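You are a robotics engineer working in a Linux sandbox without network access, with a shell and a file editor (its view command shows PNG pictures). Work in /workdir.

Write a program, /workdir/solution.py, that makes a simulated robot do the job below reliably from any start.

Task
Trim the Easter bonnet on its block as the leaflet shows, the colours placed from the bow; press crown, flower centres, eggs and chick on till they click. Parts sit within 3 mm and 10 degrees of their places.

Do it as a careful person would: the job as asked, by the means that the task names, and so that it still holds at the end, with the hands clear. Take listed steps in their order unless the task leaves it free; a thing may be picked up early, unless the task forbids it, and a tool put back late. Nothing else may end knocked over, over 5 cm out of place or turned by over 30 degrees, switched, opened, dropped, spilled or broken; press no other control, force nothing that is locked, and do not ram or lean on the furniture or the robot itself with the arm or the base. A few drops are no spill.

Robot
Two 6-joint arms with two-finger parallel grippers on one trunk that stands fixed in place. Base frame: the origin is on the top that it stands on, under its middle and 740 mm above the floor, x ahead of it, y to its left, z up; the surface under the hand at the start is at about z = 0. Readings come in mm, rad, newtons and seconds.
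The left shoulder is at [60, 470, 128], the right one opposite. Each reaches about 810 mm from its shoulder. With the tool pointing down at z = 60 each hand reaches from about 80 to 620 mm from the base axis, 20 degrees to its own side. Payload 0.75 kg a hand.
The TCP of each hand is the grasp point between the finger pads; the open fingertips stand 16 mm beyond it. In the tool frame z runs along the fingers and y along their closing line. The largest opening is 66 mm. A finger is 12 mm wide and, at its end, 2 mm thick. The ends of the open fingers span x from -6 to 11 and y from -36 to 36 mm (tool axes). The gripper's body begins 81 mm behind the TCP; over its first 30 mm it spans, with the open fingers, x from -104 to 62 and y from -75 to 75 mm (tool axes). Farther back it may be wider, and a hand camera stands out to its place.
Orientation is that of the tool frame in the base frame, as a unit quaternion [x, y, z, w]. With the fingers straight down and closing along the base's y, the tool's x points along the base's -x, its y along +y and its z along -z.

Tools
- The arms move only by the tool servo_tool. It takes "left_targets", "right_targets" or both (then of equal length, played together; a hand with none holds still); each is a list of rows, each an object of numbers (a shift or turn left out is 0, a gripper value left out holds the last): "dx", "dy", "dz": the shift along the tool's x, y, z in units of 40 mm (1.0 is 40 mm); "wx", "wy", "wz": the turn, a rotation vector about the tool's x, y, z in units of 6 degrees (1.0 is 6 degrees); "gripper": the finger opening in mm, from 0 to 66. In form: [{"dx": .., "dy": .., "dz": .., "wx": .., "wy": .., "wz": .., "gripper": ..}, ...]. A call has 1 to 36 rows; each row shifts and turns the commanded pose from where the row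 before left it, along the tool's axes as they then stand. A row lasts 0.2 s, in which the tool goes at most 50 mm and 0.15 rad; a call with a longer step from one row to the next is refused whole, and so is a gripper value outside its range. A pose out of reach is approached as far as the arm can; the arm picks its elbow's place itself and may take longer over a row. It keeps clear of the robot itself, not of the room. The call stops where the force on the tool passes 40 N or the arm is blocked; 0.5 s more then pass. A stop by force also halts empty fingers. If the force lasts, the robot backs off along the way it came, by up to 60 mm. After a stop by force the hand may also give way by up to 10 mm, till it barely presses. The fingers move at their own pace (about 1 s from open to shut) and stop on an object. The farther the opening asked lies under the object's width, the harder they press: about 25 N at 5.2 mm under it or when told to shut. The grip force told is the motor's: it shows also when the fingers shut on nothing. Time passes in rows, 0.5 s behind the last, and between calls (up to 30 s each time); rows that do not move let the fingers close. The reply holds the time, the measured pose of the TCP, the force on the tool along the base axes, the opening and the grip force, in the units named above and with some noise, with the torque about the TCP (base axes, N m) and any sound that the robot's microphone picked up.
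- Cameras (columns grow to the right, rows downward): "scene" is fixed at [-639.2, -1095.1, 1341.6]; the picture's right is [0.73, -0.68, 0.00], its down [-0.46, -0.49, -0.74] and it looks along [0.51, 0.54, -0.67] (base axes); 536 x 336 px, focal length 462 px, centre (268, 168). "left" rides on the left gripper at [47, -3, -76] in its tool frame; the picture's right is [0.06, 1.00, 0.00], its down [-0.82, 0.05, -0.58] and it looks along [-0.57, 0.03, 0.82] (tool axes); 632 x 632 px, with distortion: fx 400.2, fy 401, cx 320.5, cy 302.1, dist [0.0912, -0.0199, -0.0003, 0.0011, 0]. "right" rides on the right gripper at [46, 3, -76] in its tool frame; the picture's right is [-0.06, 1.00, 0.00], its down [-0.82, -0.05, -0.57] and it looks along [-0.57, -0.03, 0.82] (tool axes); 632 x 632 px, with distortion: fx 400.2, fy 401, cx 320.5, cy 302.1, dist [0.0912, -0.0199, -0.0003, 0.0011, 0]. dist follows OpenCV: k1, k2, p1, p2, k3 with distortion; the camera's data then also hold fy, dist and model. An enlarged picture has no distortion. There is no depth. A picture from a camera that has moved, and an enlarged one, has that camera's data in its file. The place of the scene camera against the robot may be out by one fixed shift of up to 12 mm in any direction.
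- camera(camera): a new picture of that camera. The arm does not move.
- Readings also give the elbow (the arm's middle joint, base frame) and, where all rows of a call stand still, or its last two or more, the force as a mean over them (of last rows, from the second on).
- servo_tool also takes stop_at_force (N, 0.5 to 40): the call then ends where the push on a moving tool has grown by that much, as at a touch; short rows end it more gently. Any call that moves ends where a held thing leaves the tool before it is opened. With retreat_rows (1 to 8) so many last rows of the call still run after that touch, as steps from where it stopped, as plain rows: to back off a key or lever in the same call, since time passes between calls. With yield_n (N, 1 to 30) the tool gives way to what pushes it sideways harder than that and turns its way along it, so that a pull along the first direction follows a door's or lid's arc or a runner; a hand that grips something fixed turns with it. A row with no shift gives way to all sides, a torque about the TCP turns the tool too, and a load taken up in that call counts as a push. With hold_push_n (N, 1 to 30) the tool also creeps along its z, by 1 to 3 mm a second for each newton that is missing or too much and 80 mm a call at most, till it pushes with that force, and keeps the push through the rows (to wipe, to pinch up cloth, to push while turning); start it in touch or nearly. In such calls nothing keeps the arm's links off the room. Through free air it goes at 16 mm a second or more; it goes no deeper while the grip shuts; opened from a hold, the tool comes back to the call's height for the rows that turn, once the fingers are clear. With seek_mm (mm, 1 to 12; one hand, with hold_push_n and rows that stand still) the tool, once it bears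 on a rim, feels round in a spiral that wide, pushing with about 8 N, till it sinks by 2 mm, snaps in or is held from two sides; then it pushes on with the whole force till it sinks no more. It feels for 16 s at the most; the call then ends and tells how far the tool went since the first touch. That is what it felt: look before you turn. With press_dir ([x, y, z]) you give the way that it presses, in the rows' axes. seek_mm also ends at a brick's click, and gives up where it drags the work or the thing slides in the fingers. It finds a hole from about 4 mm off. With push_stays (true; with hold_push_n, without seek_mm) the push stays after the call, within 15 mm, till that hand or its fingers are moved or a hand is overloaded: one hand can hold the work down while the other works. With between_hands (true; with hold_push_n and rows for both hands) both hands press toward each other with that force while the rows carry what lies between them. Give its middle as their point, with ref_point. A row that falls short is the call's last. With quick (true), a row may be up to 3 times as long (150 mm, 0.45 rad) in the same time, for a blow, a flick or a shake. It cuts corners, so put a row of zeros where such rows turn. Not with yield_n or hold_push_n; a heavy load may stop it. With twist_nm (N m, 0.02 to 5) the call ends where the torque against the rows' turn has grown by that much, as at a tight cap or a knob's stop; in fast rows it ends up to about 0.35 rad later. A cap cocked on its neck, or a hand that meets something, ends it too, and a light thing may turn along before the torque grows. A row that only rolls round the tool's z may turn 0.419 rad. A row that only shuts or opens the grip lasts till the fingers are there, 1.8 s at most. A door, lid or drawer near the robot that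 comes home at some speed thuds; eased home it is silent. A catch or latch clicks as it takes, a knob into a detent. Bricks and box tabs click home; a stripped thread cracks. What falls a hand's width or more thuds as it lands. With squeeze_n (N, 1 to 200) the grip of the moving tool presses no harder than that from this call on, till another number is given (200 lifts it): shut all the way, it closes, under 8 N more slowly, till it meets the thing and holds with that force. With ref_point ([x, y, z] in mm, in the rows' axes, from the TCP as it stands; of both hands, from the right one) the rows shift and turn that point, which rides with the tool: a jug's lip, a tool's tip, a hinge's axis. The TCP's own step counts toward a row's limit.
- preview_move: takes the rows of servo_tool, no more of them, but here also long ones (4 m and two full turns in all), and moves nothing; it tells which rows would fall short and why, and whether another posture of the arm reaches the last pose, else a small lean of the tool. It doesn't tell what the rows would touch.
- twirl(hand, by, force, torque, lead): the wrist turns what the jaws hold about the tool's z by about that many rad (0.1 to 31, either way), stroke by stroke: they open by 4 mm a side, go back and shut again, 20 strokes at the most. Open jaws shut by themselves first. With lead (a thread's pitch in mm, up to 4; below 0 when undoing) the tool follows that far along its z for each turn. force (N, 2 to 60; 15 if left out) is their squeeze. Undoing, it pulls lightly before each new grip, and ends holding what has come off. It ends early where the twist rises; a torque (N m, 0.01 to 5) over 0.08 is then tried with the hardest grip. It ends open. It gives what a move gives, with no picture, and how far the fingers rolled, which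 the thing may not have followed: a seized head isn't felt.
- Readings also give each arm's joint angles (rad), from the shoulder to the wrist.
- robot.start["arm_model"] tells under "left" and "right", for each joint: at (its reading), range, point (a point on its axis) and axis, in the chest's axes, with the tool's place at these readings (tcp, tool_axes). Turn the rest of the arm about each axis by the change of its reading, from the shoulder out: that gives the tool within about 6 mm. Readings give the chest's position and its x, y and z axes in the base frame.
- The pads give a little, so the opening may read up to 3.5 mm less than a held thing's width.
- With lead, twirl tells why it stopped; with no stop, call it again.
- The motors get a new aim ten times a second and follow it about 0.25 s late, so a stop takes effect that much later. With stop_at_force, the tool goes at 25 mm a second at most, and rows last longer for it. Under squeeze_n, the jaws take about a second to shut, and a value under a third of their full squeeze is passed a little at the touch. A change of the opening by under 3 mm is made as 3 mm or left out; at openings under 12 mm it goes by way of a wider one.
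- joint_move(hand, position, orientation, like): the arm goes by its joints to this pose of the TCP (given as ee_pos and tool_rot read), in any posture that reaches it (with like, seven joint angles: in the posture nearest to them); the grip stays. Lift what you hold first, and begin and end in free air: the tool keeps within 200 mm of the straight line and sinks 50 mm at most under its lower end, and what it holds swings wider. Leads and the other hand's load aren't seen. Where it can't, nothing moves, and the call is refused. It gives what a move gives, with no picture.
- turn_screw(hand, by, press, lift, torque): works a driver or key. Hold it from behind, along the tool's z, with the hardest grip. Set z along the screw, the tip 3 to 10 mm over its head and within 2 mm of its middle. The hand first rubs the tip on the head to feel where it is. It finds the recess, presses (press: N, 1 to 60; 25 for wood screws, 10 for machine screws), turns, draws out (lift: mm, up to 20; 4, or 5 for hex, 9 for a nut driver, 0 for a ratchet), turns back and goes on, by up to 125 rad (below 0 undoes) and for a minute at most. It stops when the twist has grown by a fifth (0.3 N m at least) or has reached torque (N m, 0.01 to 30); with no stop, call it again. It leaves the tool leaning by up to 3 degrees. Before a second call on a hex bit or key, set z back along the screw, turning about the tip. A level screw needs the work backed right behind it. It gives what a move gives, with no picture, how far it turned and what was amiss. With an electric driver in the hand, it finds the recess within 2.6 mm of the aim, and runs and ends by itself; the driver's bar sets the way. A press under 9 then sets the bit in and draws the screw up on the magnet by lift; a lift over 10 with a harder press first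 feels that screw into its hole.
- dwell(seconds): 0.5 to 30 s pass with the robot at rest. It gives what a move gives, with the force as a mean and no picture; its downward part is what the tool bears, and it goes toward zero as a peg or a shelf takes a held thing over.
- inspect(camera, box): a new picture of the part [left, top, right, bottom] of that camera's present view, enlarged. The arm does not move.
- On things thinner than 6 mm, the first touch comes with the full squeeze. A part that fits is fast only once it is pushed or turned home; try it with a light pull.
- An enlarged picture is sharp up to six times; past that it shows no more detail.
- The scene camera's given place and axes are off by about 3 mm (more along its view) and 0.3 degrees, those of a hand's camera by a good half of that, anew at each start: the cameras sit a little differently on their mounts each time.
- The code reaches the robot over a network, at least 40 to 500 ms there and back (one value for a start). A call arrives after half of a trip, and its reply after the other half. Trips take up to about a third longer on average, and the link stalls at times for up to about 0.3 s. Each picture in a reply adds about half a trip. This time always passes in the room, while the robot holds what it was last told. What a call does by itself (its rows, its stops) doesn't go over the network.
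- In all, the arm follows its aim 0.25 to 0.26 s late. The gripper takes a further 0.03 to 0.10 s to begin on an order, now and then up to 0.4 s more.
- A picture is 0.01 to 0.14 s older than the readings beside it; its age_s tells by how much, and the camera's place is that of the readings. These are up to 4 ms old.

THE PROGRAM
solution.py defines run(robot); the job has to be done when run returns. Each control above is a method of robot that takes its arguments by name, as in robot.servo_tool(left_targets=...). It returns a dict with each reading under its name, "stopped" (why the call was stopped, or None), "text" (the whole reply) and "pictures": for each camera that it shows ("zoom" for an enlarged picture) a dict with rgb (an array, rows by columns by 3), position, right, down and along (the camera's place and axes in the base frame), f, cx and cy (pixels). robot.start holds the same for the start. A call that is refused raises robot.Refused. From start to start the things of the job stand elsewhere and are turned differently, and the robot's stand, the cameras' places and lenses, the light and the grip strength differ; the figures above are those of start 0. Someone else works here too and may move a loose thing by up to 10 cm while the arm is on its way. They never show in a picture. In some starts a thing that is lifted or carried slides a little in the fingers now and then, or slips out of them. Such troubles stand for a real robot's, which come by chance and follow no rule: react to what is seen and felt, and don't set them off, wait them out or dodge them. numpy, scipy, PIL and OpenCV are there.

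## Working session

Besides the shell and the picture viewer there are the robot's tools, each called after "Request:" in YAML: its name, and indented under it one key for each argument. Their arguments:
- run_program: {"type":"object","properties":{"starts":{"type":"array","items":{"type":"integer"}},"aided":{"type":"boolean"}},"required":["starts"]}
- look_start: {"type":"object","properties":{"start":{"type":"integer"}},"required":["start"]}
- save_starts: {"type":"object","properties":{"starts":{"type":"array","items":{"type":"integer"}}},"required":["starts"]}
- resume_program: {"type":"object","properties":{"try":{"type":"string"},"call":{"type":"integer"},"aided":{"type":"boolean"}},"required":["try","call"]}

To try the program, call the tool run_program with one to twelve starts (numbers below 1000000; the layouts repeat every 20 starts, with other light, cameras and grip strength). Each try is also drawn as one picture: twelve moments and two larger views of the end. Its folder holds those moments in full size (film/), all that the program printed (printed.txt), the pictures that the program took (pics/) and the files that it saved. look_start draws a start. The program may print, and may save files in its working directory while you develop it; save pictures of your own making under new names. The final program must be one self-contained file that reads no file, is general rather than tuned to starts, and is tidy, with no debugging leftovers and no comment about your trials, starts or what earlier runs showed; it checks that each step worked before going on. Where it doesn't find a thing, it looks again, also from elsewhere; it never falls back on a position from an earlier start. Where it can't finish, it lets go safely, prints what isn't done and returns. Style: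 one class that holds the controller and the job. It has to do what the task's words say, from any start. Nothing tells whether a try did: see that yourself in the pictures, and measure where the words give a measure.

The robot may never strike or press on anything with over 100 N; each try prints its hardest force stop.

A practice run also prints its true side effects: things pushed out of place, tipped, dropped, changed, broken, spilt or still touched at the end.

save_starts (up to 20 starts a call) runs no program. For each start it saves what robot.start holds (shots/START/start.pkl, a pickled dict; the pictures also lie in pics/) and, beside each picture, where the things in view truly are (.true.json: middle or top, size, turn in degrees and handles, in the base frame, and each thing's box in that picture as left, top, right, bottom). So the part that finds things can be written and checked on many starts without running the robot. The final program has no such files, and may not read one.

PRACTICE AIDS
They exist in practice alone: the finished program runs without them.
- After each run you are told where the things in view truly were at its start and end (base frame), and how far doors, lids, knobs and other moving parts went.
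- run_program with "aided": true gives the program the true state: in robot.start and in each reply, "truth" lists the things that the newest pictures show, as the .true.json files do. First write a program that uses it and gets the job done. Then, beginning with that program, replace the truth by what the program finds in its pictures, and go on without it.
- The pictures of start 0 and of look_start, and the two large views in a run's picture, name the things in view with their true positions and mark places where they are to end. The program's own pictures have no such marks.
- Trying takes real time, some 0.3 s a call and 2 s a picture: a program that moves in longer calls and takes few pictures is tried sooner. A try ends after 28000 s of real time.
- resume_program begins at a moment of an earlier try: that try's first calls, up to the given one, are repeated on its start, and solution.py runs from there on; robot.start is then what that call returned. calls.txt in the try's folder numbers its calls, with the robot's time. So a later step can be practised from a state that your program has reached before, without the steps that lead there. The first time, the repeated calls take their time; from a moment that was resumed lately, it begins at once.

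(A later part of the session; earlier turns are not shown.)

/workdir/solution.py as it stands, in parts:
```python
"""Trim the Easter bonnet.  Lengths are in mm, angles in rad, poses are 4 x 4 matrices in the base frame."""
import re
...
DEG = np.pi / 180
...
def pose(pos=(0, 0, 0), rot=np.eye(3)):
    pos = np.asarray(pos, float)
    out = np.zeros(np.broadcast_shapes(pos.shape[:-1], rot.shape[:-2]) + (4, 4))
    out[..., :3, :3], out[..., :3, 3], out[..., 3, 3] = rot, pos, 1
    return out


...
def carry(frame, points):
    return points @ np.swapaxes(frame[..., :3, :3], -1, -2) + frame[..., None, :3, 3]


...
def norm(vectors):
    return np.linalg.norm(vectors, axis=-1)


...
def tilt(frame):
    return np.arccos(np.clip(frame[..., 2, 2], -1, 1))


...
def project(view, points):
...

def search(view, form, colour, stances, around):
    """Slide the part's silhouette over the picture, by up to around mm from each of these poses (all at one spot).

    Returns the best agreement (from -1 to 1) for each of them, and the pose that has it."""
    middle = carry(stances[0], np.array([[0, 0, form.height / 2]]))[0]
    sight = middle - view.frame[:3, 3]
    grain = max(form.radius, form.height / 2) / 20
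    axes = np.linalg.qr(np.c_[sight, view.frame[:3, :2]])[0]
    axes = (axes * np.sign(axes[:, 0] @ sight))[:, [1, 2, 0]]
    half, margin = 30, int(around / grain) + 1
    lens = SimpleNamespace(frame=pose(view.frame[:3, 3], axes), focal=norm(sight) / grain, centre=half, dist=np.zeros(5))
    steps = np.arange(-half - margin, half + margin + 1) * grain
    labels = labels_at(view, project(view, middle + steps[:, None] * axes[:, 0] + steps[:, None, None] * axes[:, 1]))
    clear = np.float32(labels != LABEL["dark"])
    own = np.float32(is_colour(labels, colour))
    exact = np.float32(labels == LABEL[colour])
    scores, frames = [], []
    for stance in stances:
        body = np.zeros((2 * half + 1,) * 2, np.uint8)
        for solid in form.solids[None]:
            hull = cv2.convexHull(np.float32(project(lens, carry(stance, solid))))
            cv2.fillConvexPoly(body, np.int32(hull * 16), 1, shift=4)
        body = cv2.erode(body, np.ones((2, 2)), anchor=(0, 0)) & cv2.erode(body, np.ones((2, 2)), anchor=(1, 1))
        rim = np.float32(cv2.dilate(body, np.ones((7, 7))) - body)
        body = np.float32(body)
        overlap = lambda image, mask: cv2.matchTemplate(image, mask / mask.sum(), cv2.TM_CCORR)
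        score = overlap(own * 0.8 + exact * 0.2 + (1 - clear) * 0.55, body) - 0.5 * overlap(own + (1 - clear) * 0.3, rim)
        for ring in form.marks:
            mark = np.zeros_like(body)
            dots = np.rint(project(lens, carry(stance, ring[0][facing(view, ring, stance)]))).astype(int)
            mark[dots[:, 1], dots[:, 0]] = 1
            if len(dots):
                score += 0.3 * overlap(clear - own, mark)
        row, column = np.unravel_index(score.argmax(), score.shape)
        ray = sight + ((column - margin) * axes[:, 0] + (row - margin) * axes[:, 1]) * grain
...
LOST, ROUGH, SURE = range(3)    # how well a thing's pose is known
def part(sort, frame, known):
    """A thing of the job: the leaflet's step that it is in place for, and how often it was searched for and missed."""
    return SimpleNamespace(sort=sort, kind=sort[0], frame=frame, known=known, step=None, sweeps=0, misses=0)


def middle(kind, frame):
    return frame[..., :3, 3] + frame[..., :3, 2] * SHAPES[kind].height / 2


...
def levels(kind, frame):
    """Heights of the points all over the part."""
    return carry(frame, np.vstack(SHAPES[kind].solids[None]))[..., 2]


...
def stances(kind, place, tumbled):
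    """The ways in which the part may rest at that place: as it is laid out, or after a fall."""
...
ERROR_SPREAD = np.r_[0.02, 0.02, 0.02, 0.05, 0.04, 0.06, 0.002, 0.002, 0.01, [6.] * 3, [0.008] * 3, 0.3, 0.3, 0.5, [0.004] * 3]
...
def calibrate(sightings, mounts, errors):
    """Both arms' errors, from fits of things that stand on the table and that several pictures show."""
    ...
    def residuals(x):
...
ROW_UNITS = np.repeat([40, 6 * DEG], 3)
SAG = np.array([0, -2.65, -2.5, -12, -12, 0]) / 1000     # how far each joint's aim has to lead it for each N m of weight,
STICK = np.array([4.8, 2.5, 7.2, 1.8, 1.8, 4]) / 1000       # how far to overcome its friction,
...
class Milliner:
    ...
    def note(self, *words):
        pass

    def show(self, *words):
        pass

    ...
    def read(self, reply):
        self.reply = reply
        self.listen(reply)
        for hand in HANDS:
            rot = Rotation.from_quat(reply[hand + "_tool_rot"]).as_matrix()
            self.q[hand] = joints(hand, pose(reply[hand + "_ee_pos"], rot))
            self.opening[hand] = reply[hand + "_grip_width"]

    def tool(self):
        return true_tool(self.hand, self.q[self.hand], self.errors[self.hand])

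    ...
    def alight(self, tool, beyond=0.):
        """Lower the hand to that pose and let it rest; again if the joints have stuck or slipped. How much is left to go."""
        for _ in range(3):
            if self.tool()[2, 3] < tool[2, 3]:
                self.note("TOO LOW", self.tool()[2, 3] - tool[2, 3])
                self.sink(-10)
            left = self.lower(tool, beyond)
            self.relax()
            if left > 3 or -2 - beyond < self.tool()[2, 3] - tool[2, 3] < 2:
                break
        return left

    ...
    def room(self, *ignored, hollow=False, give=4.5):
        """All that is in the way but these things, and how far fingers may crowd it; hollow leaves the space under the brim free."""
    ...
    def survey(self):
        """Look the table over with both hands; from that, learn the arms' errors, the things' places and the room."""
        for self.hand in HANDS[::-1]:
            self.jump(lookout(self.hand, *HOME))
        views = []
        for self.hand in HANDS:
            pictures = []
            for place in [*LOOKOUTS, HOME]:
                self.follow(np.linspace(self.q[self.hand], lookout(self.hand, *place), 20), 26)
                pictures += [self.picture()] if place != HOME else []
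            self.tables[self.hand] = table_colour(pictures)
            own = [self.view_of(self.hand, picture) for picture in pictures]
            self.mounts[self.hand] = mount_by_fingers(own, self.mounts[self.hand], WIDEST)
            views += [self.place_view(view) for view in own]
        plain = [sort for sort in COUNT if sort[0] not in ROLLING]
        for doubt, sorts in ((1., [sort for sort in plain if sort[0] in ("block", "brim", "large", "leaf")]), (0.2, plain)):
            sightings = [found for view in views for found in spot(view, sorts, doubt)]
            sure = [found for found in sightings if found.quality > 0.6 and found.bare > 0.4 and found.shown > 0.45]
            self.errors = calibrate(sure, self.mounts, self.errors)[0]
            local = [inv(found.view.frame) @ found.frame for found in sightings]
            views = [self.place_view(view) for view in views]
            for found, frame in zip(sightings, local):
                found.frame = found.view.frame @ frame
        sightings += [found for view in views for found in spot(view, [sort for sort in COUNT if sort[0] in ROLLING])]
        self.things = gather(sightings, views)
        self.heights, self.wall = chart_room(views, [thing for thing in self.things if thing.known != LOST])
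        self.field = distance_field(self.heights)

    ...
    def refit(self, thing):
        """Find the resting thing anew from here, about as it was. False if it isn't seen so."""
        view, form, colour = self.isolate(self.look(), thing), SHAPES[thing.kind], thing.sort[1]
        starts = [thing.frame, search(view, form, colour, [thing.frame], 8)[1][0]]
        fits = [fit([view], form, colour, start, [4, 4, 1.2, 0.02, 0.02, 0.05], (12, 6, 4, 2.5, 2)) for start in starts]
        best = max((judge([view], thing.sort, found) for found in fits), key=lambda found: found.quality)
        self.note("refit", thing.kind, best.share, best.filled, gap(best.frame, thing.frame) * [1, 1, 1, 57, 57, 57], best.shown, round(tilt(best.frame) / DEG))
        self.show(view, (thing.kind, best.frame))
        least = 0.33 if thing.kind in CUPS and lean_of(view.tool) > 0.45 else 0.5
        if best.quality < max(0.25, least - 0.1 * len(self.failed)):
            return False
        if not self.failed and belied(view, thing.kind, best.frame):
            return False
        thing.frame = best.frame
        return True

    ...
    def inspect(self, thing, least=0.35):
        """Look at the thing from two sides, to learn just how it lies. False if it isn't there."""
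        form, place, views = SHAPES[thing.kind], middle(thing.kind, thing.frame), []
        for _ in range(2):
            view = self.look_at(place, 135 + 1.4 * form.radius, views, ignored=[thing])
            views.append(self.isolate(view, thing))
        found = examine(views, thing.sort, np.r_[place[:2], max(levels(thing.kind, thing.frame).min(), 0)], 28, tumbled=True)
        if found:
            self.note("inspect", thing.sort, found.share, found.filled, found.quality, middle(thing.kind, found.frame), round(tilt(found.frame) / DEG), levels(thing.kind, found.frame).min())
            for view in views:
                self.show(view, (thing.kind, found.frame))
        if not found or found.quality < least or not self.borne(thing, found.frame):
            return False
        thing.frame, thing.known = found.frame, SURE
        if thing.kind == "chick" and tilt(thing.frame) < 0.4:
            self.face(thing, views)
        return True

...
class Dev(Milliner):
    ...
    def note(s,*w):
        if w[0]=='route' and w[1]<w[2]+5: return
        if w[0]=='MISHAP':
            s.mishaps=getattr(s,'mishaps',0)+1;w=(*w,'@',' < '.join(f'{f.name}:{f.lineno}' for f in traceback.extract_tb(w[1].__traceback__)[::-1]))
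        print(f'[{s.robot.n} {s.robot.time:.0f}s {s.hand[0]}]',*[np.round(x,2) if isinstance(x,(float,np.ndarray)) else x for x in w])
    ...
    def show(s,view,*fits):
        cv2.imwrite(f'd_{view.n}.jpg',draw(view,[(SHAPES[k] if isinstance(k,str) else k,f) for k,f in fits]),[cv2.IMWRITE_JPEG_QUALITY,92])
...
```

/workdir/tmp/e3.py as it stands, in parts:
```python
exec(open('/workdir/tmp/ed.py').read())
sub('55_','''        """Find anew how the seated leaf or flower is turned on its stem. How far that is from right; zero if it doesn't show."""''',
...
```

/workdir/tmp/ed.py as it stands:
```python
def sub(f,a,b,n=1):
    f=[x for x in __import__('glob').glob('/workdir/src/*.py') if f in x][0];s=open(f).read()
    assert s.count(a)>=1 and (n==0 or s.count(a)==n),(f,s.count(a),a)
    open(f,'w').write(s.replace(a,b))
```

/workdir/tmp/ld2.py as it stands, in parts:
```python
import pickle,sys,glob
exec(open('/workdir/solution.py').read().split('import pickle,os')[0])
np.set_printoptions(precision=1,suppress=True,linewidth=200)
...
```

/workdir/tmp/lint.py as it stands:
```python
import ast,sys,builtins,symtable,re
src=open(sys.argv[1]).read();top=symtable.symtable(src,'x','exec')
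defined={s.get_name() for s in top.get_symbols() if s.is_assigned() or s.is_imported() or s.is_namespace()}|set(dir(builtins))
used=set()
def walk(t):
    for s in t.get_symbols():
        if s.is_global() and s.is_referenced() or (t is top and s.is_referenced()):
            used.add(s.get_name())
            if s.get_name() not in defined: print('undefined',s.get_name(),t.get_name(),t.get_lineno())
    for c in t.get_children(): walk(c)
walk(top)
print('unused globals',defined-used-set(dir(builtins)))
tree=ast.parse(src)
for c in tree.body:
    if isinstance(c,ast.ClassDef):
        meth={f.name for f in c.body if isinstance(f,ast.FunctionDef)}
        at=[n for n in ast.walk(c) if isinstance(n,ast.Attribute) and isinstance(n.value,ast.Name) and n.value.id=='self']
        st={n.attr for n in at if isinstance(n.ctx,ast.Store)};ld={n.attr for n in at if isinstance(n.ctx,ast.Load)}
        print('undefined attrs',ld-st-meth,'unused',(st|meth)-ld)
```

```bash
cd /workdir; cat src/35_detect.py
```

```text
# ---------------------------------------------------------------- finding things

COUNT = {("block", "wood"): 1, ("brim", "straw"): 1, ("crown", "straw"): 1, ("band", "lilac"): 1, ("nest", "brown"): 1,
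         ("leaf", "green"): 3, ("large", "pink"): 1, ("large", "lilac"): 1, ("large", "purple"): 1,
         ("small", "purple"): 1, ("small", "white"): 1, ("small", "pink"): 1, ("centre", "gold"): 3,
         ("chick", "gold"): 1, ("egg", "blue"): 1, ("egg", "orange"): 1, ("egg", "lime"): 1}
ROLLING = ("egg", "centre", "chick")
WORK_AREA = (np.array([150., 100.]), 800.)
LOST, ROUGH, SURE = range(3)    # how well a thing's pose is known


def part(sort, frame, known):
    """A thing of the job: the leaflet's step that it is in place for, and how often it was searched for and missed."""
    return SimpleNamespace(sort=sort, kind=sort[0], frame=frame, known=known, step=None, sweeps=0, misses=0)


def middle(kind, frame):
    return frame[..., :3, 3] + frame[..., :3, 2] * SHAPES[kind].height / 2


def standing(place, yaw):
    return pose(place, spin(2, yaw))


def levels(kind, frame):
    """Heights of the points all over the part."""
    return carry(frame, np.vstack(SHAPES[kind].solids[None]))[..., 2]


def rested(kind, place, yaw, tip, twist=0.):
    """The part twisted, tipped toward the heading yaw, and set down with its middle over the place."""
    rot = spin(2, yaw) @ spin(1, tip) @ spin(2, twist)
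    frame = pose(place - rot[..., 2] * SHAPES[kind].height / 2, rot)
    return shifted(frame, UP * (place[2] - levels(kind, frame).min(-1))[..., None])


def stances(kind, place, tumbled):
    """The ways in which the part may rest at that place: as it is laid out, or after a fall."""
    period = SHAPES[kind].period if kind != "brim" else 0
    twists = np.arange(6) * period / 6 if period else np.zeros(1)
    frames = [*standing(place, twists), *(rested(kind, place, np.arange(16) * np.pi / 8, np.pi / 2) if kind in ROLLING else [])]
    if tumbled and kind != "block":
        frames += [] if kind in ("brim", "band") else [*rested(kind, place, twists, np.pi)]
        for tip in {"brim": (12, 24), "band": (12, 25, 45, 65, 90)}.get(kind, (25, 50, 75, 100, 130, 155)):
            frames += [*rested(kind, place, np.arange(12)[:, None] * np.pi / 6, tip * DEG, twists[::3]).reshape(-1, 4, 4)]
    return frames


def silhouette(view, form, frame):
    mask = np.zeros(view.label.shape, np.uint8)
    for points in (carry(frame, solid) for solid in form.solids[None]):
        ahead = points[(points - view.frame[:3, 3]) @ view.frame[:3, 2] > 10]
        if len(ahead):
            hull = cv2.convexHull(np.float32(np.clip(project(view, ahead), -4000, 4000)))
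            cv2.fillConvexPoly(mask, np.int32(hull * 16), 1, shift=4)
    return mask


def hide(view, form, frame, margin=2):
    """Mark what this shape covers in the picture as not to be seen."""
    view.label[cv2.dilate(silhouette(view, form, frame), np.ones((2 * margin + 1,) * 2)) > 0] = LABEL["dark"]


def screens(other, thing, view):
    """Whether the other thing stands beside this one on the camera's side, or sits above it on the same pin."""
    if thing.step and other.step and thing.step[1] == other.step[1]:
        return other.frame[2, 3] > thing.frame[2, 3]
    place = middle(thing.kind, thing.frame)
    away, camera = (middle(other.kind, other.frame) - place)[:2], (view.frame[:3, 3] - place)[:2]
    return norm(away) > SHAPES[other.kind].radius and away @ camera > norm(away) * SHAPES[thing.kind].radius


def toward_bow(view, frame):
    """The brim's pose, turned to where the picture shows its red bow; None if it doesn't."""
    arcs = np.stack([circle(radius, 5, 360) for radius in range(80, 90, 2)])
    red = np.mean(labels_at(view, project(view, carry(frame, arcs))) == LABEL["red"], 0)
    windows = np.array([np.roll(red, -k) for k in range(-9, 10)])
    best = windows.sum(0).argmax()
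    if windows[:, best].sum() > 4:
        return frame @ pose(rot=spin(2, (best + np.average(range(-9, 10), weights=windows[:, best])) * DEG))


def toward_beak(view, frame):
    """The chick upright, turned about its head to where the picture shows its beak and eyes; and how clearly it does."""
    turned = pose(carry(frame, HEAD[None])[0], spin(2, np.arange(360) * DEG)) @ pose(-HEAD)
    head, beak, eyes = (np.log(colours_at(view, project(view, carry(turned, points))) + 8)
                        for points in (HEAD[None] + UP * 8, BEAK, EYES))
    red = beak - np.median(head, 0)
    front = np.sum(turned[:, :3, 0] * unit(view.frame[:3, 3] - carry(frame, HEAD[None])), 1)
    score = np.mean(red[..., 0] - red[..., 1], 1) + 0.2 * np.mean(np.median(head[..., 0]) - eyes[..., 0], 1)
    score = np.mean([np.roll(score, k) for k in range(-3, 4)], 0) * np.clip(1 + 3 * front, 0, 1)
    return turned[score.argmax()], score.max()


def belied(view, kind, frame):
    """Whether a flower centre or the nest shows the camera its other end: one end of each is darker in the middle."""
    along = unit(view.frame[:3, 3] - frame[:3, 3]) @ frame[:3, 2]
    top = along > 0
    rings = [(1.2, 24 * top), (4.3, 24 * top)] if kind == "centre" else [(8, 2 * top), (18.5, 3 + 8 * top)]
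    inner, outer = np.median(colours_at(view, project(view, carry(frame, lathe(rings, 16).reshape(2, -1, 3))))[..., 0], 1)
    if kind == "centre":
        return abs(along) > 0.4 and (inner < 0.75 * outer) == top
    return kind == "nest" and abs(along) > 0.8 and (inner < 0.9 * outer) != top


def trimmed(brim, things):
    """The shape of the brim with the flowers and eggs among these things on it, and with the pins that still show."""
    solids = {None: RIM.solids[None], "red": SHAPES["brim"].solids["red"], "darker": []}
    frames = [inv(brim.frame) @ thing.frame for thing in things]
    for thing, frame in zip(things, frames):
        if thing.kind in (*CUPS, "egg"):
            solids.setdefault(thing.sort[1], []).extend(carry(frame, solid) for solid in SHAPES[thing.kind].solids[None])
    capped = [frame[:2, 3] for thing, frame in zip(things, frames) if thing.kind in (*ROLLING, "small")]
    pins = SHAPES["brim"].solids["darker"] + [pin(0, 41, DECK + CROWN_PIN_TOP, 0)] * any(thing.kind == "crown" for thing in things)
    solids["darker"] = [solid for solid in pins if all(norm(solid[0, :2] - place) > 10 for place in capped)]
    return shape({tint: group for tint, group in solids.items() if group}, [], 95., 54.)


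def brim_turn(views, form, frame):
    """How far the brim of that shape is turned from that pose, by where the pictures show the colours of all that is on it."""
    turns, score = np.arange(-45, 46) * DEG / 3, 0
    marks = {tint: np.vstack(solids) for tint, solids in form.solids.items() if tint not in (None, "darker", "red")}
    marks = {tint: points[::len(points) // 150] for tint, points in marks.items()}
    marks["red"] = np.array([[83.2 + x, y, 6] for x in (-2, 0, 2) for y in range(-9, 10, 2)])
    for place in (solid[:12, :2].mean(0) for solid in form.solids.get("darker", [])):
        colour = "green" if round((heading(place) / DEG - 20) / 60) % 2 else "brown"
        if norm(place) > 1:
            marks[colour] = np.vstack([*marks.get(colour, []), lathe([(1.2, z) for z in range(4, 18, 3)], 4, place)])
    for view in views:
        for colour, points in marks.items():
            labels = labels_at(view, project(view, carry(frame @ pose(rot=spin(2, turns)), points)))
            right, hidden = is_colour(labels, colour), labels == LABEL["dark"]
            score = score + np.sum(right + hidden * right.sum() / (np.sum(~hidden) + 1), 1)
    return turns[np.argmax(np.convolve(np.pad(score, 2, "edge"), [1, 2, 3, 2, 1], "valid") - 300 * np.abs(turns))]


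def judge(views, sort, found, form=None):
    """Add how much of the fitted part shows, has its colour, and has bare table around it; and one figure for all that."""
    form, labels, within, around = form or SHAPES[sort[0]], [], [], []
    for view in views:
        points, normals = outline(view, form.solids[None], found.frame)
        pixels = project(view, carry(found.frame, points))
        labels.append(view.label[silhouette(view, form, found.frame) > 0])
        within.append(labels_at(view, pixels - 3 * normals))
        around.append(labels_at(view, pixels + 4 * normals))
    labels, within, around = map(np.concatenate, (labels, within, around))
    found.sort, found.view = sort, views[0]
    found.shown = np.sum(within != LABEL["dark"]) / (len(within) + 1)
    found.filled = is_colour(labels, sort[1], True).sum() / (np.sum(labels != LABEL["dark"]) + 1)
    found.bare = np.sum(around == LABEL["table"]) / (np.sum(around != LABEL["dark"]) + 1)
    found.quality = found.share * found.filled
    return found


def slack_of(kind, frame, tumbled=False):
    """How far the pose of a resting part is free to differ from the one assumed."""
    if tumbled and kind != "block":
        return np.r_[20, 20, 12, [0.15 if tilt(frame) > 0.1 or kind != "brim" else 0.03] * 2, 0.3]
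    return np.r_[20, 20, 6 if kind in ROLLING else 1, [0.15 if tilt(frame) > 0.1 else 0.01] * 2, 0.3]


def examine(views, sort, place, around, doubt=0., tumbled=False):
    """The best fit of this sort of part within about around mm of the place. Doubt (0 to 1) is that in the camera's pose."""
    (kind, colour), form = sort, SHAPES[sort[0]]
    scores, frames = map(np.array, zip(*(search(view, form, colour, stances(kind, place, tumbled), around) for view in views)))
    places, misses = meeting(views, middle(kind, frames))
    scores, frames = scores.mean(0) - 0.02 * misses, shifted(frames[0], places - middle(kind, frames[0]))
    best = None
    for k in np.argsort(-scores)[:5 * len(views) if tumbled else 3 if kind in ROLLING else 1]:
        if scores[k] < max(0.4 if tumbled else 0.45, scores.max() - 0.12):
            break
        slack = slack_of(kind, frames[k], tumbled) + doubt * np.array([0, 0, 30, 0.08, 0.08, 0])
        size = form.radius * views[0].focal[0] / norm(frames[k, :3, 3] - views[0].frame[:3, 3])
        coarse = [size * 0.3 * doubt + 8, size * 0.15 * doubt + 8] if doubt > 0.5 else [max(4, size / 6)] * tumbled
        found = fit(views, form, colour, frames[k], slack, [*coarse, max(4, size / 8), 4, 2.5, 2])
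        if kind == "brim" and (frame := toward_bow(views[0], found.frame)) is not None:
            found = fit(views, form, colour, frame, slack, (5, 3, 2, 2))
        judge(views, sort, found)
        found.quality += 0.5 * (scores[k] - scores.max())
        found.quality -= 0.15 * sum(belied(view, kind, found.frame) for view in views if len(views) > 1)
        if best is None or found.quality > best.quality:
            best = found
    return best


def spot(view, sorts, doubt=0., tumbled=False, bonnet=None):
    """All parts of these sorts that the picture shows on the table, or on the bonnet if its place is given."""
    results, bare = [], cv2.integral(np.uint8(view.label == LABEL["table"]))
    for colour in dict.fromkeys(sort[1] for sort in sorts):
        mask = np.uint8(view.label == LABEL[colour] if colour == "lime" else is_colour(view.label, colour))
        for _ in range(3):
            mask = cv2.morphologyEx(cv2.morphologyEx(mask, cv2.MORPH_CLOSE, np.ones((3, 3))), cv2.MORPH_OPEN, np.ones((3, 3)))
            count, blobs, stats, centres = cv2.connectedComponentsWithStats(mask)
            for k in range(1, count):
                left, top = np.maximum(stats[k, :2] - stats[k, 2:4].max(), 0)
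                right, bottom = np.minimum(stats[k, :2] + stats[k, 2:4] + stats[k, 2:4].max(), view.size)
                on_table = bare[bottom, right] - bare[top, right] - bare[bottom, left] + bare[top, left] > stats[k, 4] / 2
                fits = []
                for sort, level in ((sort, level) for sort in sorts for level in (0, BLOCK_TOP + 6)):
                    form = SHAPES[sort[0]]
                    place = at_height(view, centres[k], level + min(form.radius, form.height / 2))
                    if sort[1] != colour or stats[k, 4] <= 30 or place is None or norm(place[:2] - WORK_AREA[0]) > WORK_AREA[1]:
                        continue
                    if not (bonnet is not None and norm((place - bonnet)[:2]) < 100 if level else on_table):
                        continue
                    distance = norm(place - view.frame[:3, 3])
                    fill = stats[k, 4] * (distance / view.focal[0]) ** 2 / (np.pi * form.radius ** 2)
                    if distance < 650 and view.frame[2, 3] > 0.45 * distance and 0.2 < fill < 5:
                        fits.append(examine([view], sort, np.r_[place[:2], level], form.radius * 1.2, doubt, tumbled))
                best = max(filter(None, fits), key=lambda found: found.quality, default=None)
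                if best and best.quality > 0.35 and best.shown > 0.3:
                    results.append(best)
                    mask[cv2.dilate(silhouette(view, SHAPES[best.sort[0]], best.frame), np.ones((5, 5))) > 0] = 0
                else:
                    mask[blobs == k] = 0
    return results


def coloured(view, sort, frame, block=None):
    """The share of the part's silhouette that has its colour; None if less than half of it shows past the block."""
    points = np.vstack(SHAPES[sort[0]].solids[None])[::7]
    points = carry(frame, points if sort[0] == "band" else points * 0.75 + np.array([0, 0, points[:, 2].mean()]) * 0.25)
    labels, sights = labels_at(view, project(view, points)), points - view.frame[:3, 3]
    clear = (labels != LABEL["dark"]) & (sights @ view.frame[:3, 2] > 20)
    if block is not None:
        clear &= norm((points + sights * (BLOCK_TOP - points[:, 2:]) / sights[:, 2:] - block.frame[:3, 3])[:, :2]) > 80
    return np.mean(is_colour(labels[clear], sort[1], True)) if clear.mean() > 0.5 else None


def apart(one, other):
    return norm(middle(one.sort[0], one.frame) - middle(other.sort[0], other.frame))


def clash(one, other):
    """Whether these two can't both be where they seem to be."""
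    sizes = sorted(SHAPES[found.sort[0]].radius for found in (one, other))
    nested = (one.sort[0] in ROLLING) != (other.sort[0] in ROLLING) and one.sort[1] != other.sort[1]
    return apart(one, other) < 0.7 * sum(sizes) and not nested


def gather(sightings, views):
    """Merge what several pictures show into things, and keep the best attested ones."""
    groups, candidates, things = [], [], []
    for found in sorted(sightings, key=lambda found: -found.quality * found.points ** 0.3):
        alike = [group for group in groups if group[0].sort == found.sort and clash(group[0], found)]
        alike[0].append(found) if alike else groups.append([found])
    block = max((group for group in groups if group[0].sort[0] == "block"), key=len, default=[None])[0]
    for group in groups:
        (kind, colour), shown = group[0].sort, [found.view for found in group[:5]]
        trials = [fit(shown, SHAPES[kind], colour, found.frame, slack_of(kind, found.frame), (5, 3, 2))
                  for found in group[:3 if kind in ROLLING else 1]]
        best = max(trials, key=lambda trial: trial.share)
        shares = [coloured(view, (kind, colour), best.frame, None if kind == "block" else block) for view in views]
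        shares = [share for share in shares if share is not None]
        if shares and np.median(shares) > 0.5:
            score = np.mean(shares) * np.sqrt(len(group)) * np.mean([found.quality for found in group[:3]]) * best.share
            candidates.append((score, part((kind, colour), best.frame, ROUGH if kind in ROLLING else SURE)))
    for score, thing in sorted(candidates, key=lambda pair: -pair[0]):
        wanted = sum(other.sort == thing.sort for other in things) < COUNT[thing.sort]
        if wanted and score > 0.2 and not any(clash(thing, other) for other in things):
            things.append(thing)
    for sort, count in COUNT.items():
        things += [part(sort, pose([300, 0, 0]), LOST) for _ in range(count - sum(thing.sort == sort for thing in things))]
    return things


# ---------------------------------------------------------------- calibration
# An arm's errors: six joint offsets, the sag of three joints, and nudges of its stand and of its hand.

ERROR_SPREAD = np.r_[0.02, 0.02, 0.02, 0.05, 0.04, 0.06, 0.002, 0.002, 0.01, [6.] * 3, [0.008] * 3, 0.3, 0.3, 0.5, [0.004] * 3]


def gravity(hand, q):
    """Roughly the torque of the arm's weight on each joint, in N m."""
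    tool, axes, points = links(hand, q)
    masses = [(7.8, 3, points[..., 1, :] * 0.35 + points[..., 2, :] * 0.65),
              (7.4, 3, points[..., 2, :] * 0.45 + points[..., 3, :] * 0.55),
              (8.8, 5, points[..., 3, :] + 80 * tool[..., :3, 2])]
    torque = np.zeros(q.shape)
    for (weight, _, centre), last in zip(masses, (2, 3, 5)):
        moment = np.cross(centre[..., None, :] - points, [0, 0, -weight / 1000])
        torque[..., :last] += np.sum(moment * axes, -1)[..., :last]
    return torque


def joint_error(hand, q, errors):
    return errors[:6] + gravity(hand, q) * [0, errors[6], errors[7], errors[8], errors[8], 0]


def stand(hand, errors):
    return nudged(pose(SHOULDER[hand]), errors[9:15]) @ pose(-SHOULDER[hand])


def flange(errors):
    return nudged(pose(FINGERTIP), errors[15:]) @ pose(-FINGERTIP)


def true_tool(hand, q, errors):
    return stand(hand, errors) @ links(hand, q + joint_error(hand, q, errors))[0] @ flange(errors)


def true_joints(hand, tool, errors):
    """The joint readings at which the TCP truly has that pose."""
    q = joints(hand, inv(stand(hand, errors)) @ tool @ inv(flange(errors)))
    return q - joint_error(hand, q, errors)


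def mount_by_fingers(views, mount, opening):
    """The camera's pose on the tool, put right by where the fingers are in all of these pictures."""
    view = altered(views[0], frame=mount, rgb=np.uint16([np.median(rows, 0) for rows in zip(*(view.rgb for view in views))]))
    return inv(fit([view], fingers(opening), "dark", pose(), [3, 3, 3, 0.001, 0.001, 0.001], (24, 12, 6, 3, 2)).frame) @ mount


def calibrate(sightings, mounts, errors):
    """Both arms' errors, from fits of things that stand on the table and that several pictures show."""
    marks, index = [], []
    for found in sightings:
        near = [k for k, mark in enumerate(marks) if mark.sort == found.sort
                and (COUNT[mark.sort] == 1 or norm(mark.frame[:2, 3] - found.frame[:2, 3]) < 35)]
        index.append(near[0] if near else len(marks))
        marks += [] if near else [found]
    index = np.array(index)
    local = np.array([inv(found.view.frame) @ found.frame for found in sightings])
    q = np.array([found.view.q for found in sightings])
    left = np.array([found.view.hand == "left" for found in sightings])
    period = np.array([np.pi / 3 * (SHAPES[found.sort[0]].period == np.pi / 3) for found in sightings])
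    roots = []
    for found, turns in zip(sightings, period):
        floor = np.diag(np.square([0.25, 0.25, 0.25, 0.002, 0.002, 0.005 if turns else 10.]))
        axes = np.kron(np.eye(2), found.view.frame[:3, :3])
        firm = axes.T @ found.information @ inv(np.eye(6) + floor @ found.information) @ axes
        values, vectors = np.linalg.eigh((firm + firm.T) / 2)
        roots.append(np.sqrt(np.maximum(values, 0))[:, None] * vectors.T)
    roots, size = np.array(roots), len(ERROR_SPREAD)

    def residuals(x):
        cameras = np.zeros_like(local)
        for hand, mine, own in zip(HANDS, (left, ~left), x[:2 * size].reshape(2, -1) * ERROR_SPREAD):
            cameras[mine] = true_tool(hand, q[mine], own) @ mounts[hand]
        frames, mark = cameras @ local, x[2 * size:].reshape(-1, 3)[index]
        off = np.c_[frames[:, :2, 3] - mark[:, :2], frames[:, 2, 3], -frames[:, 1, 2], frames[:, 0, 2],
                    wrap(heading(frames[:, :3, 0]) - mark[:, 2] / 50, np.pi / 3) * (period > 0)]
        return (roots @ (off.reshape(-1, 2, 3) @ cameras[:, :3, :3]).reshape(-1, 6, 1))[..., 0]

    x = np.r_[np.concatenate([errors[hand] / ERROR_SPREAD for hand in HANDS]),
              np.ravel([[*mark.frame[:2, 3], 50 * heading(mark.frame[:3, 0])] for mark in marks])]
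    prior = np.r_[np.ones(2 * size), np.zeros(3 * len(marks))]
    for width in (100, 30, 10, 5, 3, 3, 3, 3):
        now = residuals(x)
        weight = 1 / np.sqrt(1 + np.sum(now ** 2, 1, keepdims=True) / width ** 2)
        slope = np.array([((residuals(x + step) - now) * weight).ravel() for step in np.eye(len(x)) * 1e-4]) * 1e4
        x = x - np.linalg.solve(slope @ slope.T + np.diag(prior + 1e-4), slope @ (now * weight).ravel() + prior * x)
    return dict(zip(HANDS, x[:2 * size].reshape(2, -1) * ERROR_SPREAD)), norm(residuals(x))
```

```bash
cd /workdir; ls runs/069_start1/pics | head -40 | tr '\n' ' '; ls tmp | tr '\n' ' '; cat mont.py | head -20
```

```text
000_left.json 000_left.png 000_right.json 000_right.png 000_scene.json 000_scene.png 004_left.json 004_left.png 007_left.json 007_left.png 009_left.json 009_left.png 012_left.json 012_left.png 015_left.json 015_left.png 018_left.json 018_left.png 020_left.json 020_left.png 024_left.json 024_left.png 028_left.json 028_left.png 030_left.json 030_left.png 033_left.json 033_left.png 036_left.json 036_left.png 040_right.json 040_right.png 042_right.json 042_right.png 045_right.json 045_right.png 048_right.json 048_right.png 051_right.json 051_right.png a.py a.txt all.py b.txt b1.npy b1.py b2.py b2.txt best_009_start10.pkl best_010_start0.pkl best_010_start1.pkl best_010_start2.pkl best_010_start3.pkl best_010_start4.pkl best_010_start5.pkl best_010_start6.pkl best_010_start7.pkl best_010_start8.pkl best_010_start9.pkl c0.png c1.py c12.png c18.png c2.png c2.py c2_009_start10.pkl c2_010_start0.pkl c2_010_start1.pkl c2_010_start2.pkl c2_010_start3.pkl c2_010_start4.pkl c2_010_start5.pkl c2_010_start6.pkl c2_010_start7.pkl c2_010_start8.pkl c2_010_start9.pkl c3.py c4.png c4.py c8.png cal.pkl cal.py cal010_0.pkl cal010_8.pkl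 cal2.py cal3.py cal_009_start10.pkl cal_010_start0.pkl cal_010_start1.pkl cal_010_start2.pkl cal_010_start3.pkl cal_010_start4.pkl cal_010_start5.pkl cal_010_start6.pkl cal_010_start7.pkl cal_010_start8.pkl cal_010_start9.pkl ck0.pkl ck1.pkl ck10.pkl ck11.pkl ck12.pkl ck13.pkl ck14.pkl ck15.pkl ck16.pkl ck17.pkl ck18.pkl ck19.pkl ck2.pkl ck3.pkl ck4.pkl ck5.pkl ck6.pkl ck7.pkl ck8.pkl ck9.pkl col.py crop.py e.py e1.py e2.py e3.py ed.py ent.py ent2.py fr.py fr2.py fr3.py g1.py g2.py g3.py g4.py g5.py g6.py g7.py g8.py geo.json h_010_start0.pkl h_010_start1.pkl h_010_start2.pkl h_010_start3.pkl h_010_start4.pkl h_010_start5.pkl h_010_start6.pkl h_010_start7.pkl h_010_start8.pkl h_010_start9.pkl k.py lay.py ld.py ld2.py lint.py m.png m0.png m1.png m2.png m6.png m7.png map0.png map1.png map10.png map11.png map12.png map13.png map14.png map15.png map16.png map17.png map18.png map19.png map2.png map3.png map4.png map5.png map6.png map7.png map8.png map9.png mem.txt n1.py n2.py n3.py n4.py n5.py n6.py n7.py o.py o1.py o2.py o3.py o4.py o5.py o6.py p1.py p2.py q1.py q2.py r1.py r2.py r3.py r4.py r5.py rd.py run14_left.png run14_right.png s1.py s14_left.png s14_right.png s1a.txt s1b.txt s2.py s3.py s34_left.png s34_right.png s4.py s54_left.png s54_right.png s74_left.png s74_right.png s94_left.png s94_right.png src_old sum.py t.py t1.py t2.py t3.py t4.py t5.py t6.py t7.py t8.py t9.py tw.py x1000a.png x1000b.png x1071a.png x1071b.png x1083a.png x1083b.png x11a.png x11b.png x13a.png x13b.png x17a.png x17b.png x1a.png x1b.png x23a.png x23b.png x5a.png x5b.png x959a.png x959b.png x984a.png x984b.png x988a.png x988b.png x997a.png x997b.png y1.png y11.png y13.png y14.png y16.png y2.png y23.png y4.png import sys,cv2,numpy as np,glob
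# usage: mont.py cols scale files...
cols=int(sys.argv[1]); sc=float(sys.argv[2]); fs=sys.argv[3:]
ims=[]
for f in fs:
    im=cv2.imread(f); im=cv2.resize(im,None,fx=sc,fy=sc,interpolation=cv2.INTER_CUBIC if sc>1 else cv2.INTER_AREA)
    cv2.putText(im,f.split('/')[-1][:-4],(4,16),0,0.5,(0,0,255),1,cv2.LINE_AA); ims.append(im)
H=max(i.shape[0] for i in ims);W=max(i.shape[1] for i in ims)
rows=(len(ims)+cols-1)//cols
M=np.zeros((rows*H,cols*W,3),np.uint8)
for k,i in enumerate(ims): M[k//cols*H:k//cols*H+i.shape[0],k%cols*W:k%cols*W+i.shape[1]]=i
cv2.imwrite('/workdir/tmp/m.png',M)
```

```bash
cd /workdir; python - <<'E'
import cv2,numpy as np,glob
ims=[]
for s in (1,4,31,39,34,22,43,25,29,36,37,38):
    im=cv2.imread(f'runs/069_start{s}/pics/000_scene.png');ims.append(im)
cv2.imwrite('tmp/m.png',np.vstack([np.hstack(ims[k:k+3]) for k in (0,3)]))
E
ls runs/069_start1/pics/*.png | sed -n 4,30p | wc -l; python mont.py 6 0.4 $(ls runs/069_start1/pics/*.png | sed -n 4,27p); cp tmp/m.png tmp/m1.png
```

```text
27
```

View /workdir/tmp/m1.png

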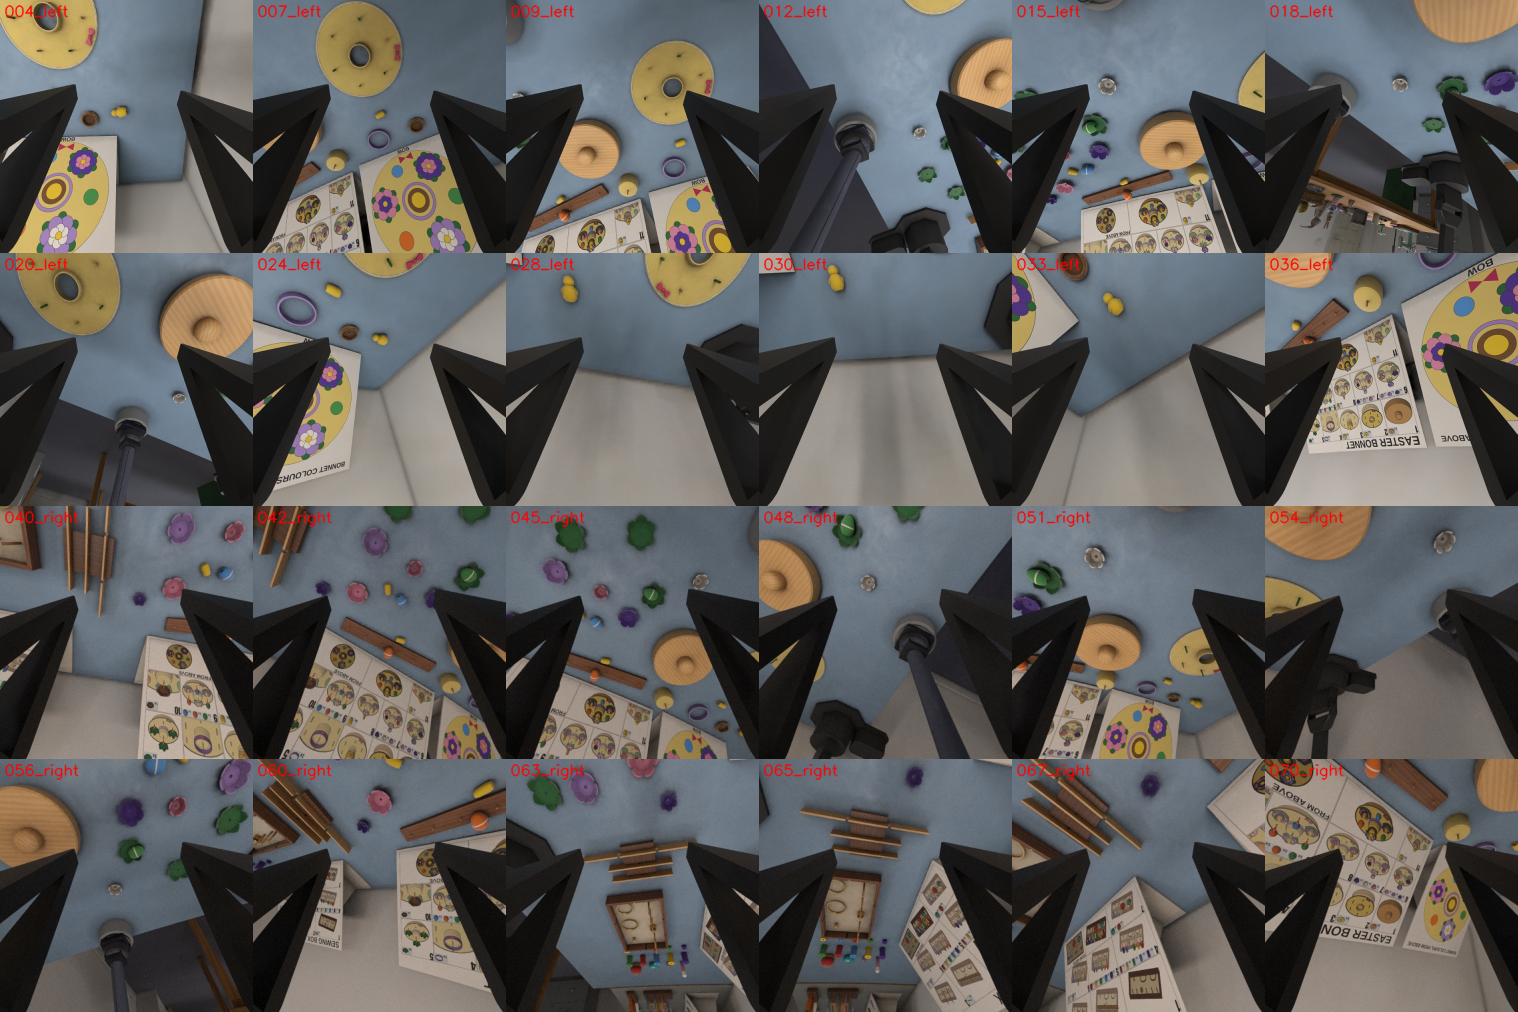

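```bash
cd /workdir; python - <<'E'
import cv2,numpy as np,glob,re
best={}
for d in sorted(glob.glob('runs/*_start*')):
    s=int(d.split('start')[-1]);f=sorted(glob.glob(d+'/pics/0*_left.png'))
    if len(f)>12 and f[1].endswith('004_left.png'): best[s%20]=(s,f[2])
print(sorted(best))
ims=[]
for k in sorted(best):
    im=cv2.imread(best[k][1])[312:,250:][::-1,::-1].copy();cv2.putText(im,str(best[k][0]),(4,22),0,0.8,(0,0,255),2);ims.append(cv2.resize(im,None,fx=.8,fy=.8,interpolation=cv2.INTER_AREA))
while len(ims)%5: ims.append(ims[0]*0)
cv2.imwrite('tmp/m.png',np.vstack([np.hstack(ims[k:k+5]) for k in range(0,len(ims),5)]))
E
```

```text
[0, 1, 2, 3, 4, 5, 6, 8, 9, 10, 11, 12, 13, 14, 15, 16, 17, 18, 19]
```

View /workdir/tmp/m.png

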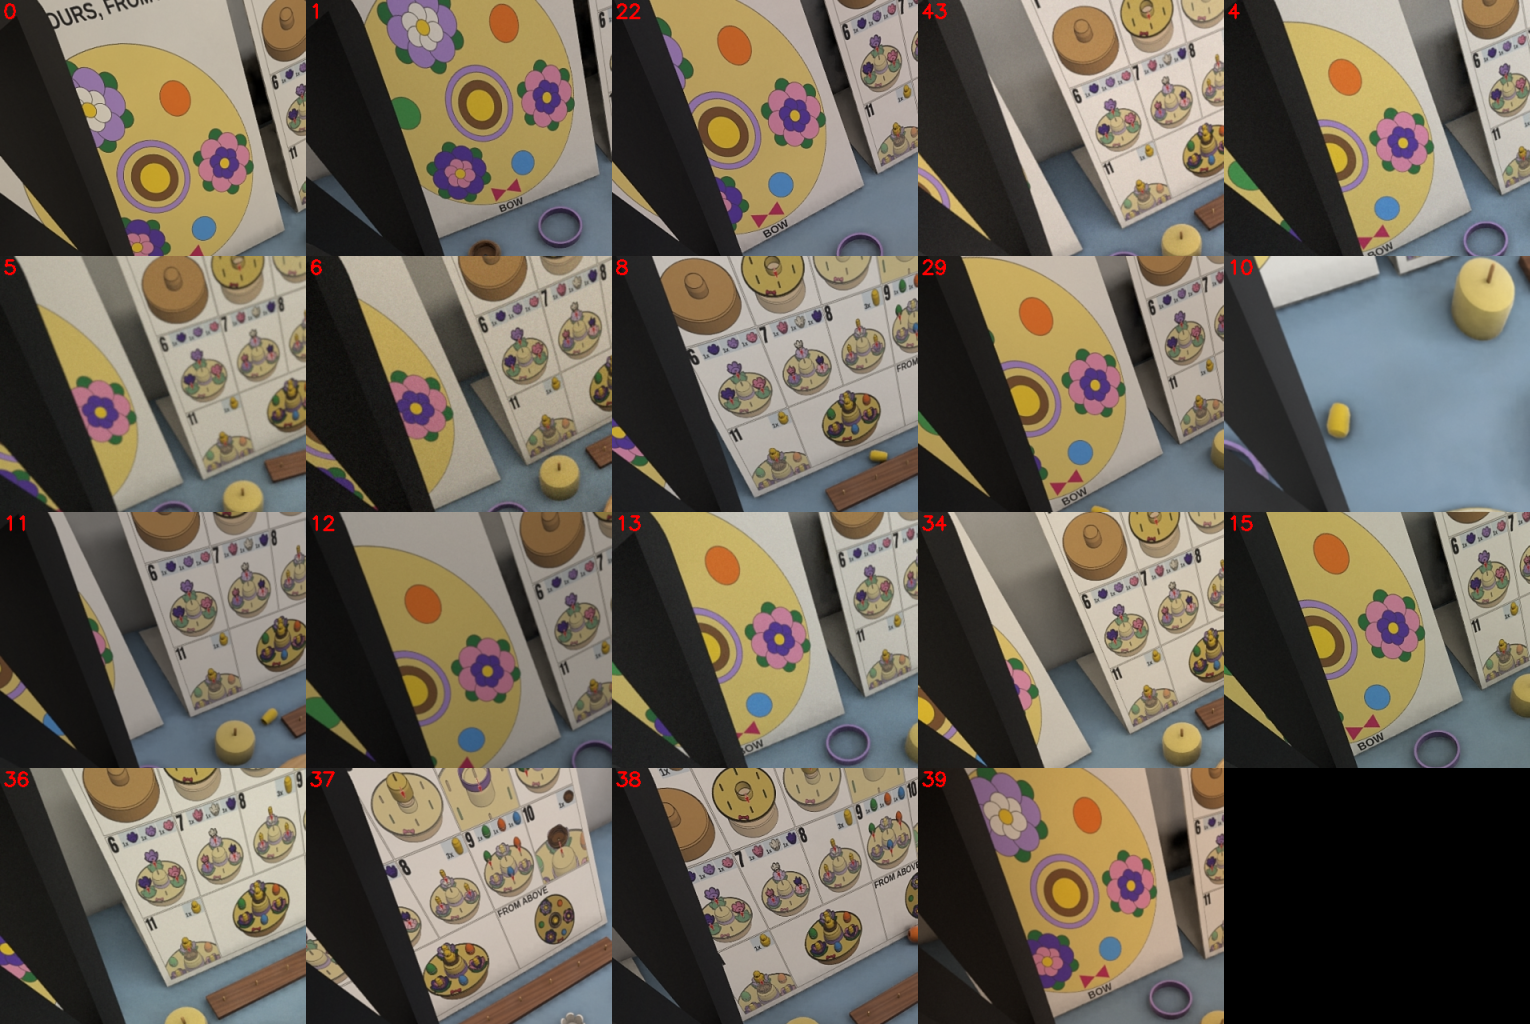

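```bash
cd /workdir; mkdir -p old/src_h; cp src/*.py old/src_h/; python - <<'E'
exec(open('tmp/ed.py').read())
sub('10_','''"""Trim the Easter bonnet.  Lengths are in mm, angles in rad, poses are 4 x 4 matrices in the base frame."""''',
'''"""Trim the Easter bonnet on its block as the leaflet shows.

Both hand cameras survey the table; the pictures give the arms' errors, the parts' poses and a map of the room.  Then the
leaflet's steps are taken in order: each part is found by fitting its shape to pictures, stood upright if need be, slipped
over its pin, and either pressed till it clicks or seen to sit right.  What is moved or dropped is searched for anew.

Lengths are in mm, angles in rad, and poses are 4 x 4 matrices in the base frame.
"""''')
sub('35_','''    masses = [(7.8, 3, points[..., 1, :] * 0.35 + points[..., 2, :] * 0.65),
              (7.4, 3, points[..., 2, :] * 0.45 + points[..., 3, :] * 0.55),
              (8.8, 5, points[..., 3, :] + 80 * tool[..., :3, 2])]
    torque = np.zeros(q.shape)
    for (weight, _, centre), last in zip(masses, (2, 3, 5)):
        moment = np.cross(centre[..., None, :] - points, [0, 0, -weight / 1000])
        torque[..., :last] += np.sum(moment * axes, -1)[..., :last]''','''    loads = [(7.8, 2, points[..., 1, :] * 0.35 + points[..., 2, :] * 0.65),
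             (7.4, 3, points[..., 2, :] * 0.45 + points[..., 3, :] * 0.55),
             (8.8, 5, points[..., 3, :] + 80 * tool[..., :3, 2])]
    torque = np.zeros(q.shape)
    for weight, bearers, centre in loads:
        moment = np.cross(centre[..., None, :] - points, [0, 0, -weight / 1000])
        torque[..., :bearers] += np.sum(moment * axes, -1)[..., :bearers]''')
sub('35_','''reshape(2, -1) * ERROR_SPREAD)), norm(residuals(x))''','''reshape(2, -1) * ERROR_SPREAD))''')
sub('50_','''calibrate(sure, self.mounts, self.errors)[0]''','''calibrate(sure, self.mounts, self.errors)''')
sub('30_','''        overlap = lambda image, mask: cv2.matchTemplate(image, mask / mask.sum(), cv2.TM_CCORR)
''','')
sub('30_','''def search(view, form''','''def overlap(image, mask):
    """The image's mean under the mask, for each place of the mask on it."""
    return cv2.matchTemplate(image, mask / mask.sum(), cv2.TM_CCORR)


def search(view, form''')
sub('30_','''    middle = carry(stances[0], np.array([[0, 0, form.height / 2]]))[0]
    sight = middle - view''','''    centre = carry(stances[0], np.array([[0, 0, form.height / 2]]))[0]
    sight = centre - view''')
sub('30_','project(view, middle + steps','project(view, centre + steps')
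sub('35_','''WORK_AREA = (np.array([150., 100.]), 800.)
''','''WORK_AREA = (np.array([150., 100.]), 800.)     # its middle and radius
AHEAD = pose([300, 0, 0])       # where the search begins for a thing that was never seen
''')
sub('35_','part(sort, pose([300, 0, 0]), LOST)','part(sort, AHEAD, LOST)')
sub('55_','''        if found:
            self.note("inspect", thing.sort, found.share, found.filled, found.quality, middle(thing.kind, found.frame), round(tilt(found.frame) / DEG), levels(thing.kind, found.frame).min())
            for view in views:
                self.show(view, (thing.kind, found.frame))
''','''        self.note(*(["inspect", thing.sort, found.share, found.filled, found.quality, middle(thing.kind, found.frame), round(tilt(found.frame) / DEG), levels(thing.kind, found.frame).min(), [self.show(view, (thing.kind, found.frame)) for view in views] and ""] if found else ["inspect none"]))
''')
sub('50_','''# how far each joint's aim has to lead it for each N m of weight,''','''# how far each joint's aim has to lead it for each N m of weight,''')
E
cat > mkfinal.py <<'E'
import glob,re,subprocess
text=''.join(open(f).read() for f in sorted(glob.glob('/workdir/src/*.py')))
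text=re.sub(r'    def (note|show)\(self, \*words\):\n        pass\n\n','',text)
text=re.sub(r'^ *self\.(note|show)\(.*\n','',text,flags=re.M)
open('/workdir/solution.py','w').write(text)
assert 'self.note' not in text and 'self.show(' not in text
compile(text,'solution.py','exec')
for k,l in enumerate(text.split('\n')):
    if len(l)>130: print(k+1,len(l),l)
print(len(text.split('\n')),'lines')
E
python mkfinal.py; python tmp/lint.py solution.py; grep -n "^# ---" -B3 solution.py | cut -c1-60 | head -70
```

```text
191 131     return np.array([[83.2 + end * half, side * y, z] for end in (-1, 1) for half, y in ((5.4, 10.6), (1.8, 0)) for z in (2, 6.8)])
615 131     pins = SHAPES["brim"].solids["darker"] + [pin(0, 41, DECK + CROWN_PIN_TOP, 0)] * any(thing.kind == "crown" for thing in things)
1282 135             self.shift([UP * RUN_IN + 0.8 * off + swing, 0 * UP, 0 * UP, -swing, *np.outer([0.3, 0.25, 0.2, 0.15, 0.1], -UP * RUN_IN)])
1298 133         """All that is in the way but these things, and how far fingers may crowd it; hollow leaves the space under the brim free."""
1616 136             rim = max((fit([view], RIM, "straw", start, BRIM_SLACK, (24, 12, 6, 3, 2)) for start in starts), key=lambda rim: rim.points)
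1675 136             cost[able[mine]] = 0.4 / spare[mine] + 3 * lean_of(chosen) ** 2 + np.where(free > -room.give, 5 * np.exp(-free / 2), np.inf)
1694 133             costs = np.array([self.effort(hand, shifted(tools, UP * lift), astride(widths), room) + lift ** 2 / 3 for lift in lifts])
1900 136                 outlooks = np.array([self.near(self.sighting(over(clear + lift), seat(clear)[:3, 3]) if on_brim else over(clear + lift))
1975 134         urgent = [thing for thing in loose if thing.known == LOST and (thing.sort == step[0] or 3 * thing.sweeps <= len(self.failed))]
2107 lines
unused globals {'run'}
undefined attrs set() unused {'work', '__init__'}
18-DEG = np.pi / 180
19-UP = np.array([0., 0., 1.])
20-
21:# -------------------------------------------------------
--
94-    return spin(2, yaw) @ spin(1, np.pi - np.asarray(lean
95-
96-
97:# -------------------------------------------------------
--
131-                     np.arctan2(rest[..., 2, 1], -rest[.
132-
133-
134:# ------------------------------------------------------
--
234-    finger = np.vstack([finger_section(back) for back in
235-    return shape({None: [finger, finger * [1, -1, 1]]}, 
236-
237:# ------------------------------------------------------
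--
498-    return place[..., 0], norm((across @ (points[..., No
499-
500-
501:# ------------------------------------------------------
--
765-    return things
766-
767-
768:# ------------------------------------------------------
--
854-    return dict(zip(HANDS, x[:2 * size].reshape(2, -1) *
855-
856-
857:# ------------------------------------------------------
--
997-    return np.minimum(clearance(room, points, balls[:, 3
998-
999-
1000:# -----------------------------------------------------
--
1095-    return lathe([(form.radius * 0.35, 0), (form.radius
1096-
1097-
1098:# -----------------------------------------------------
```

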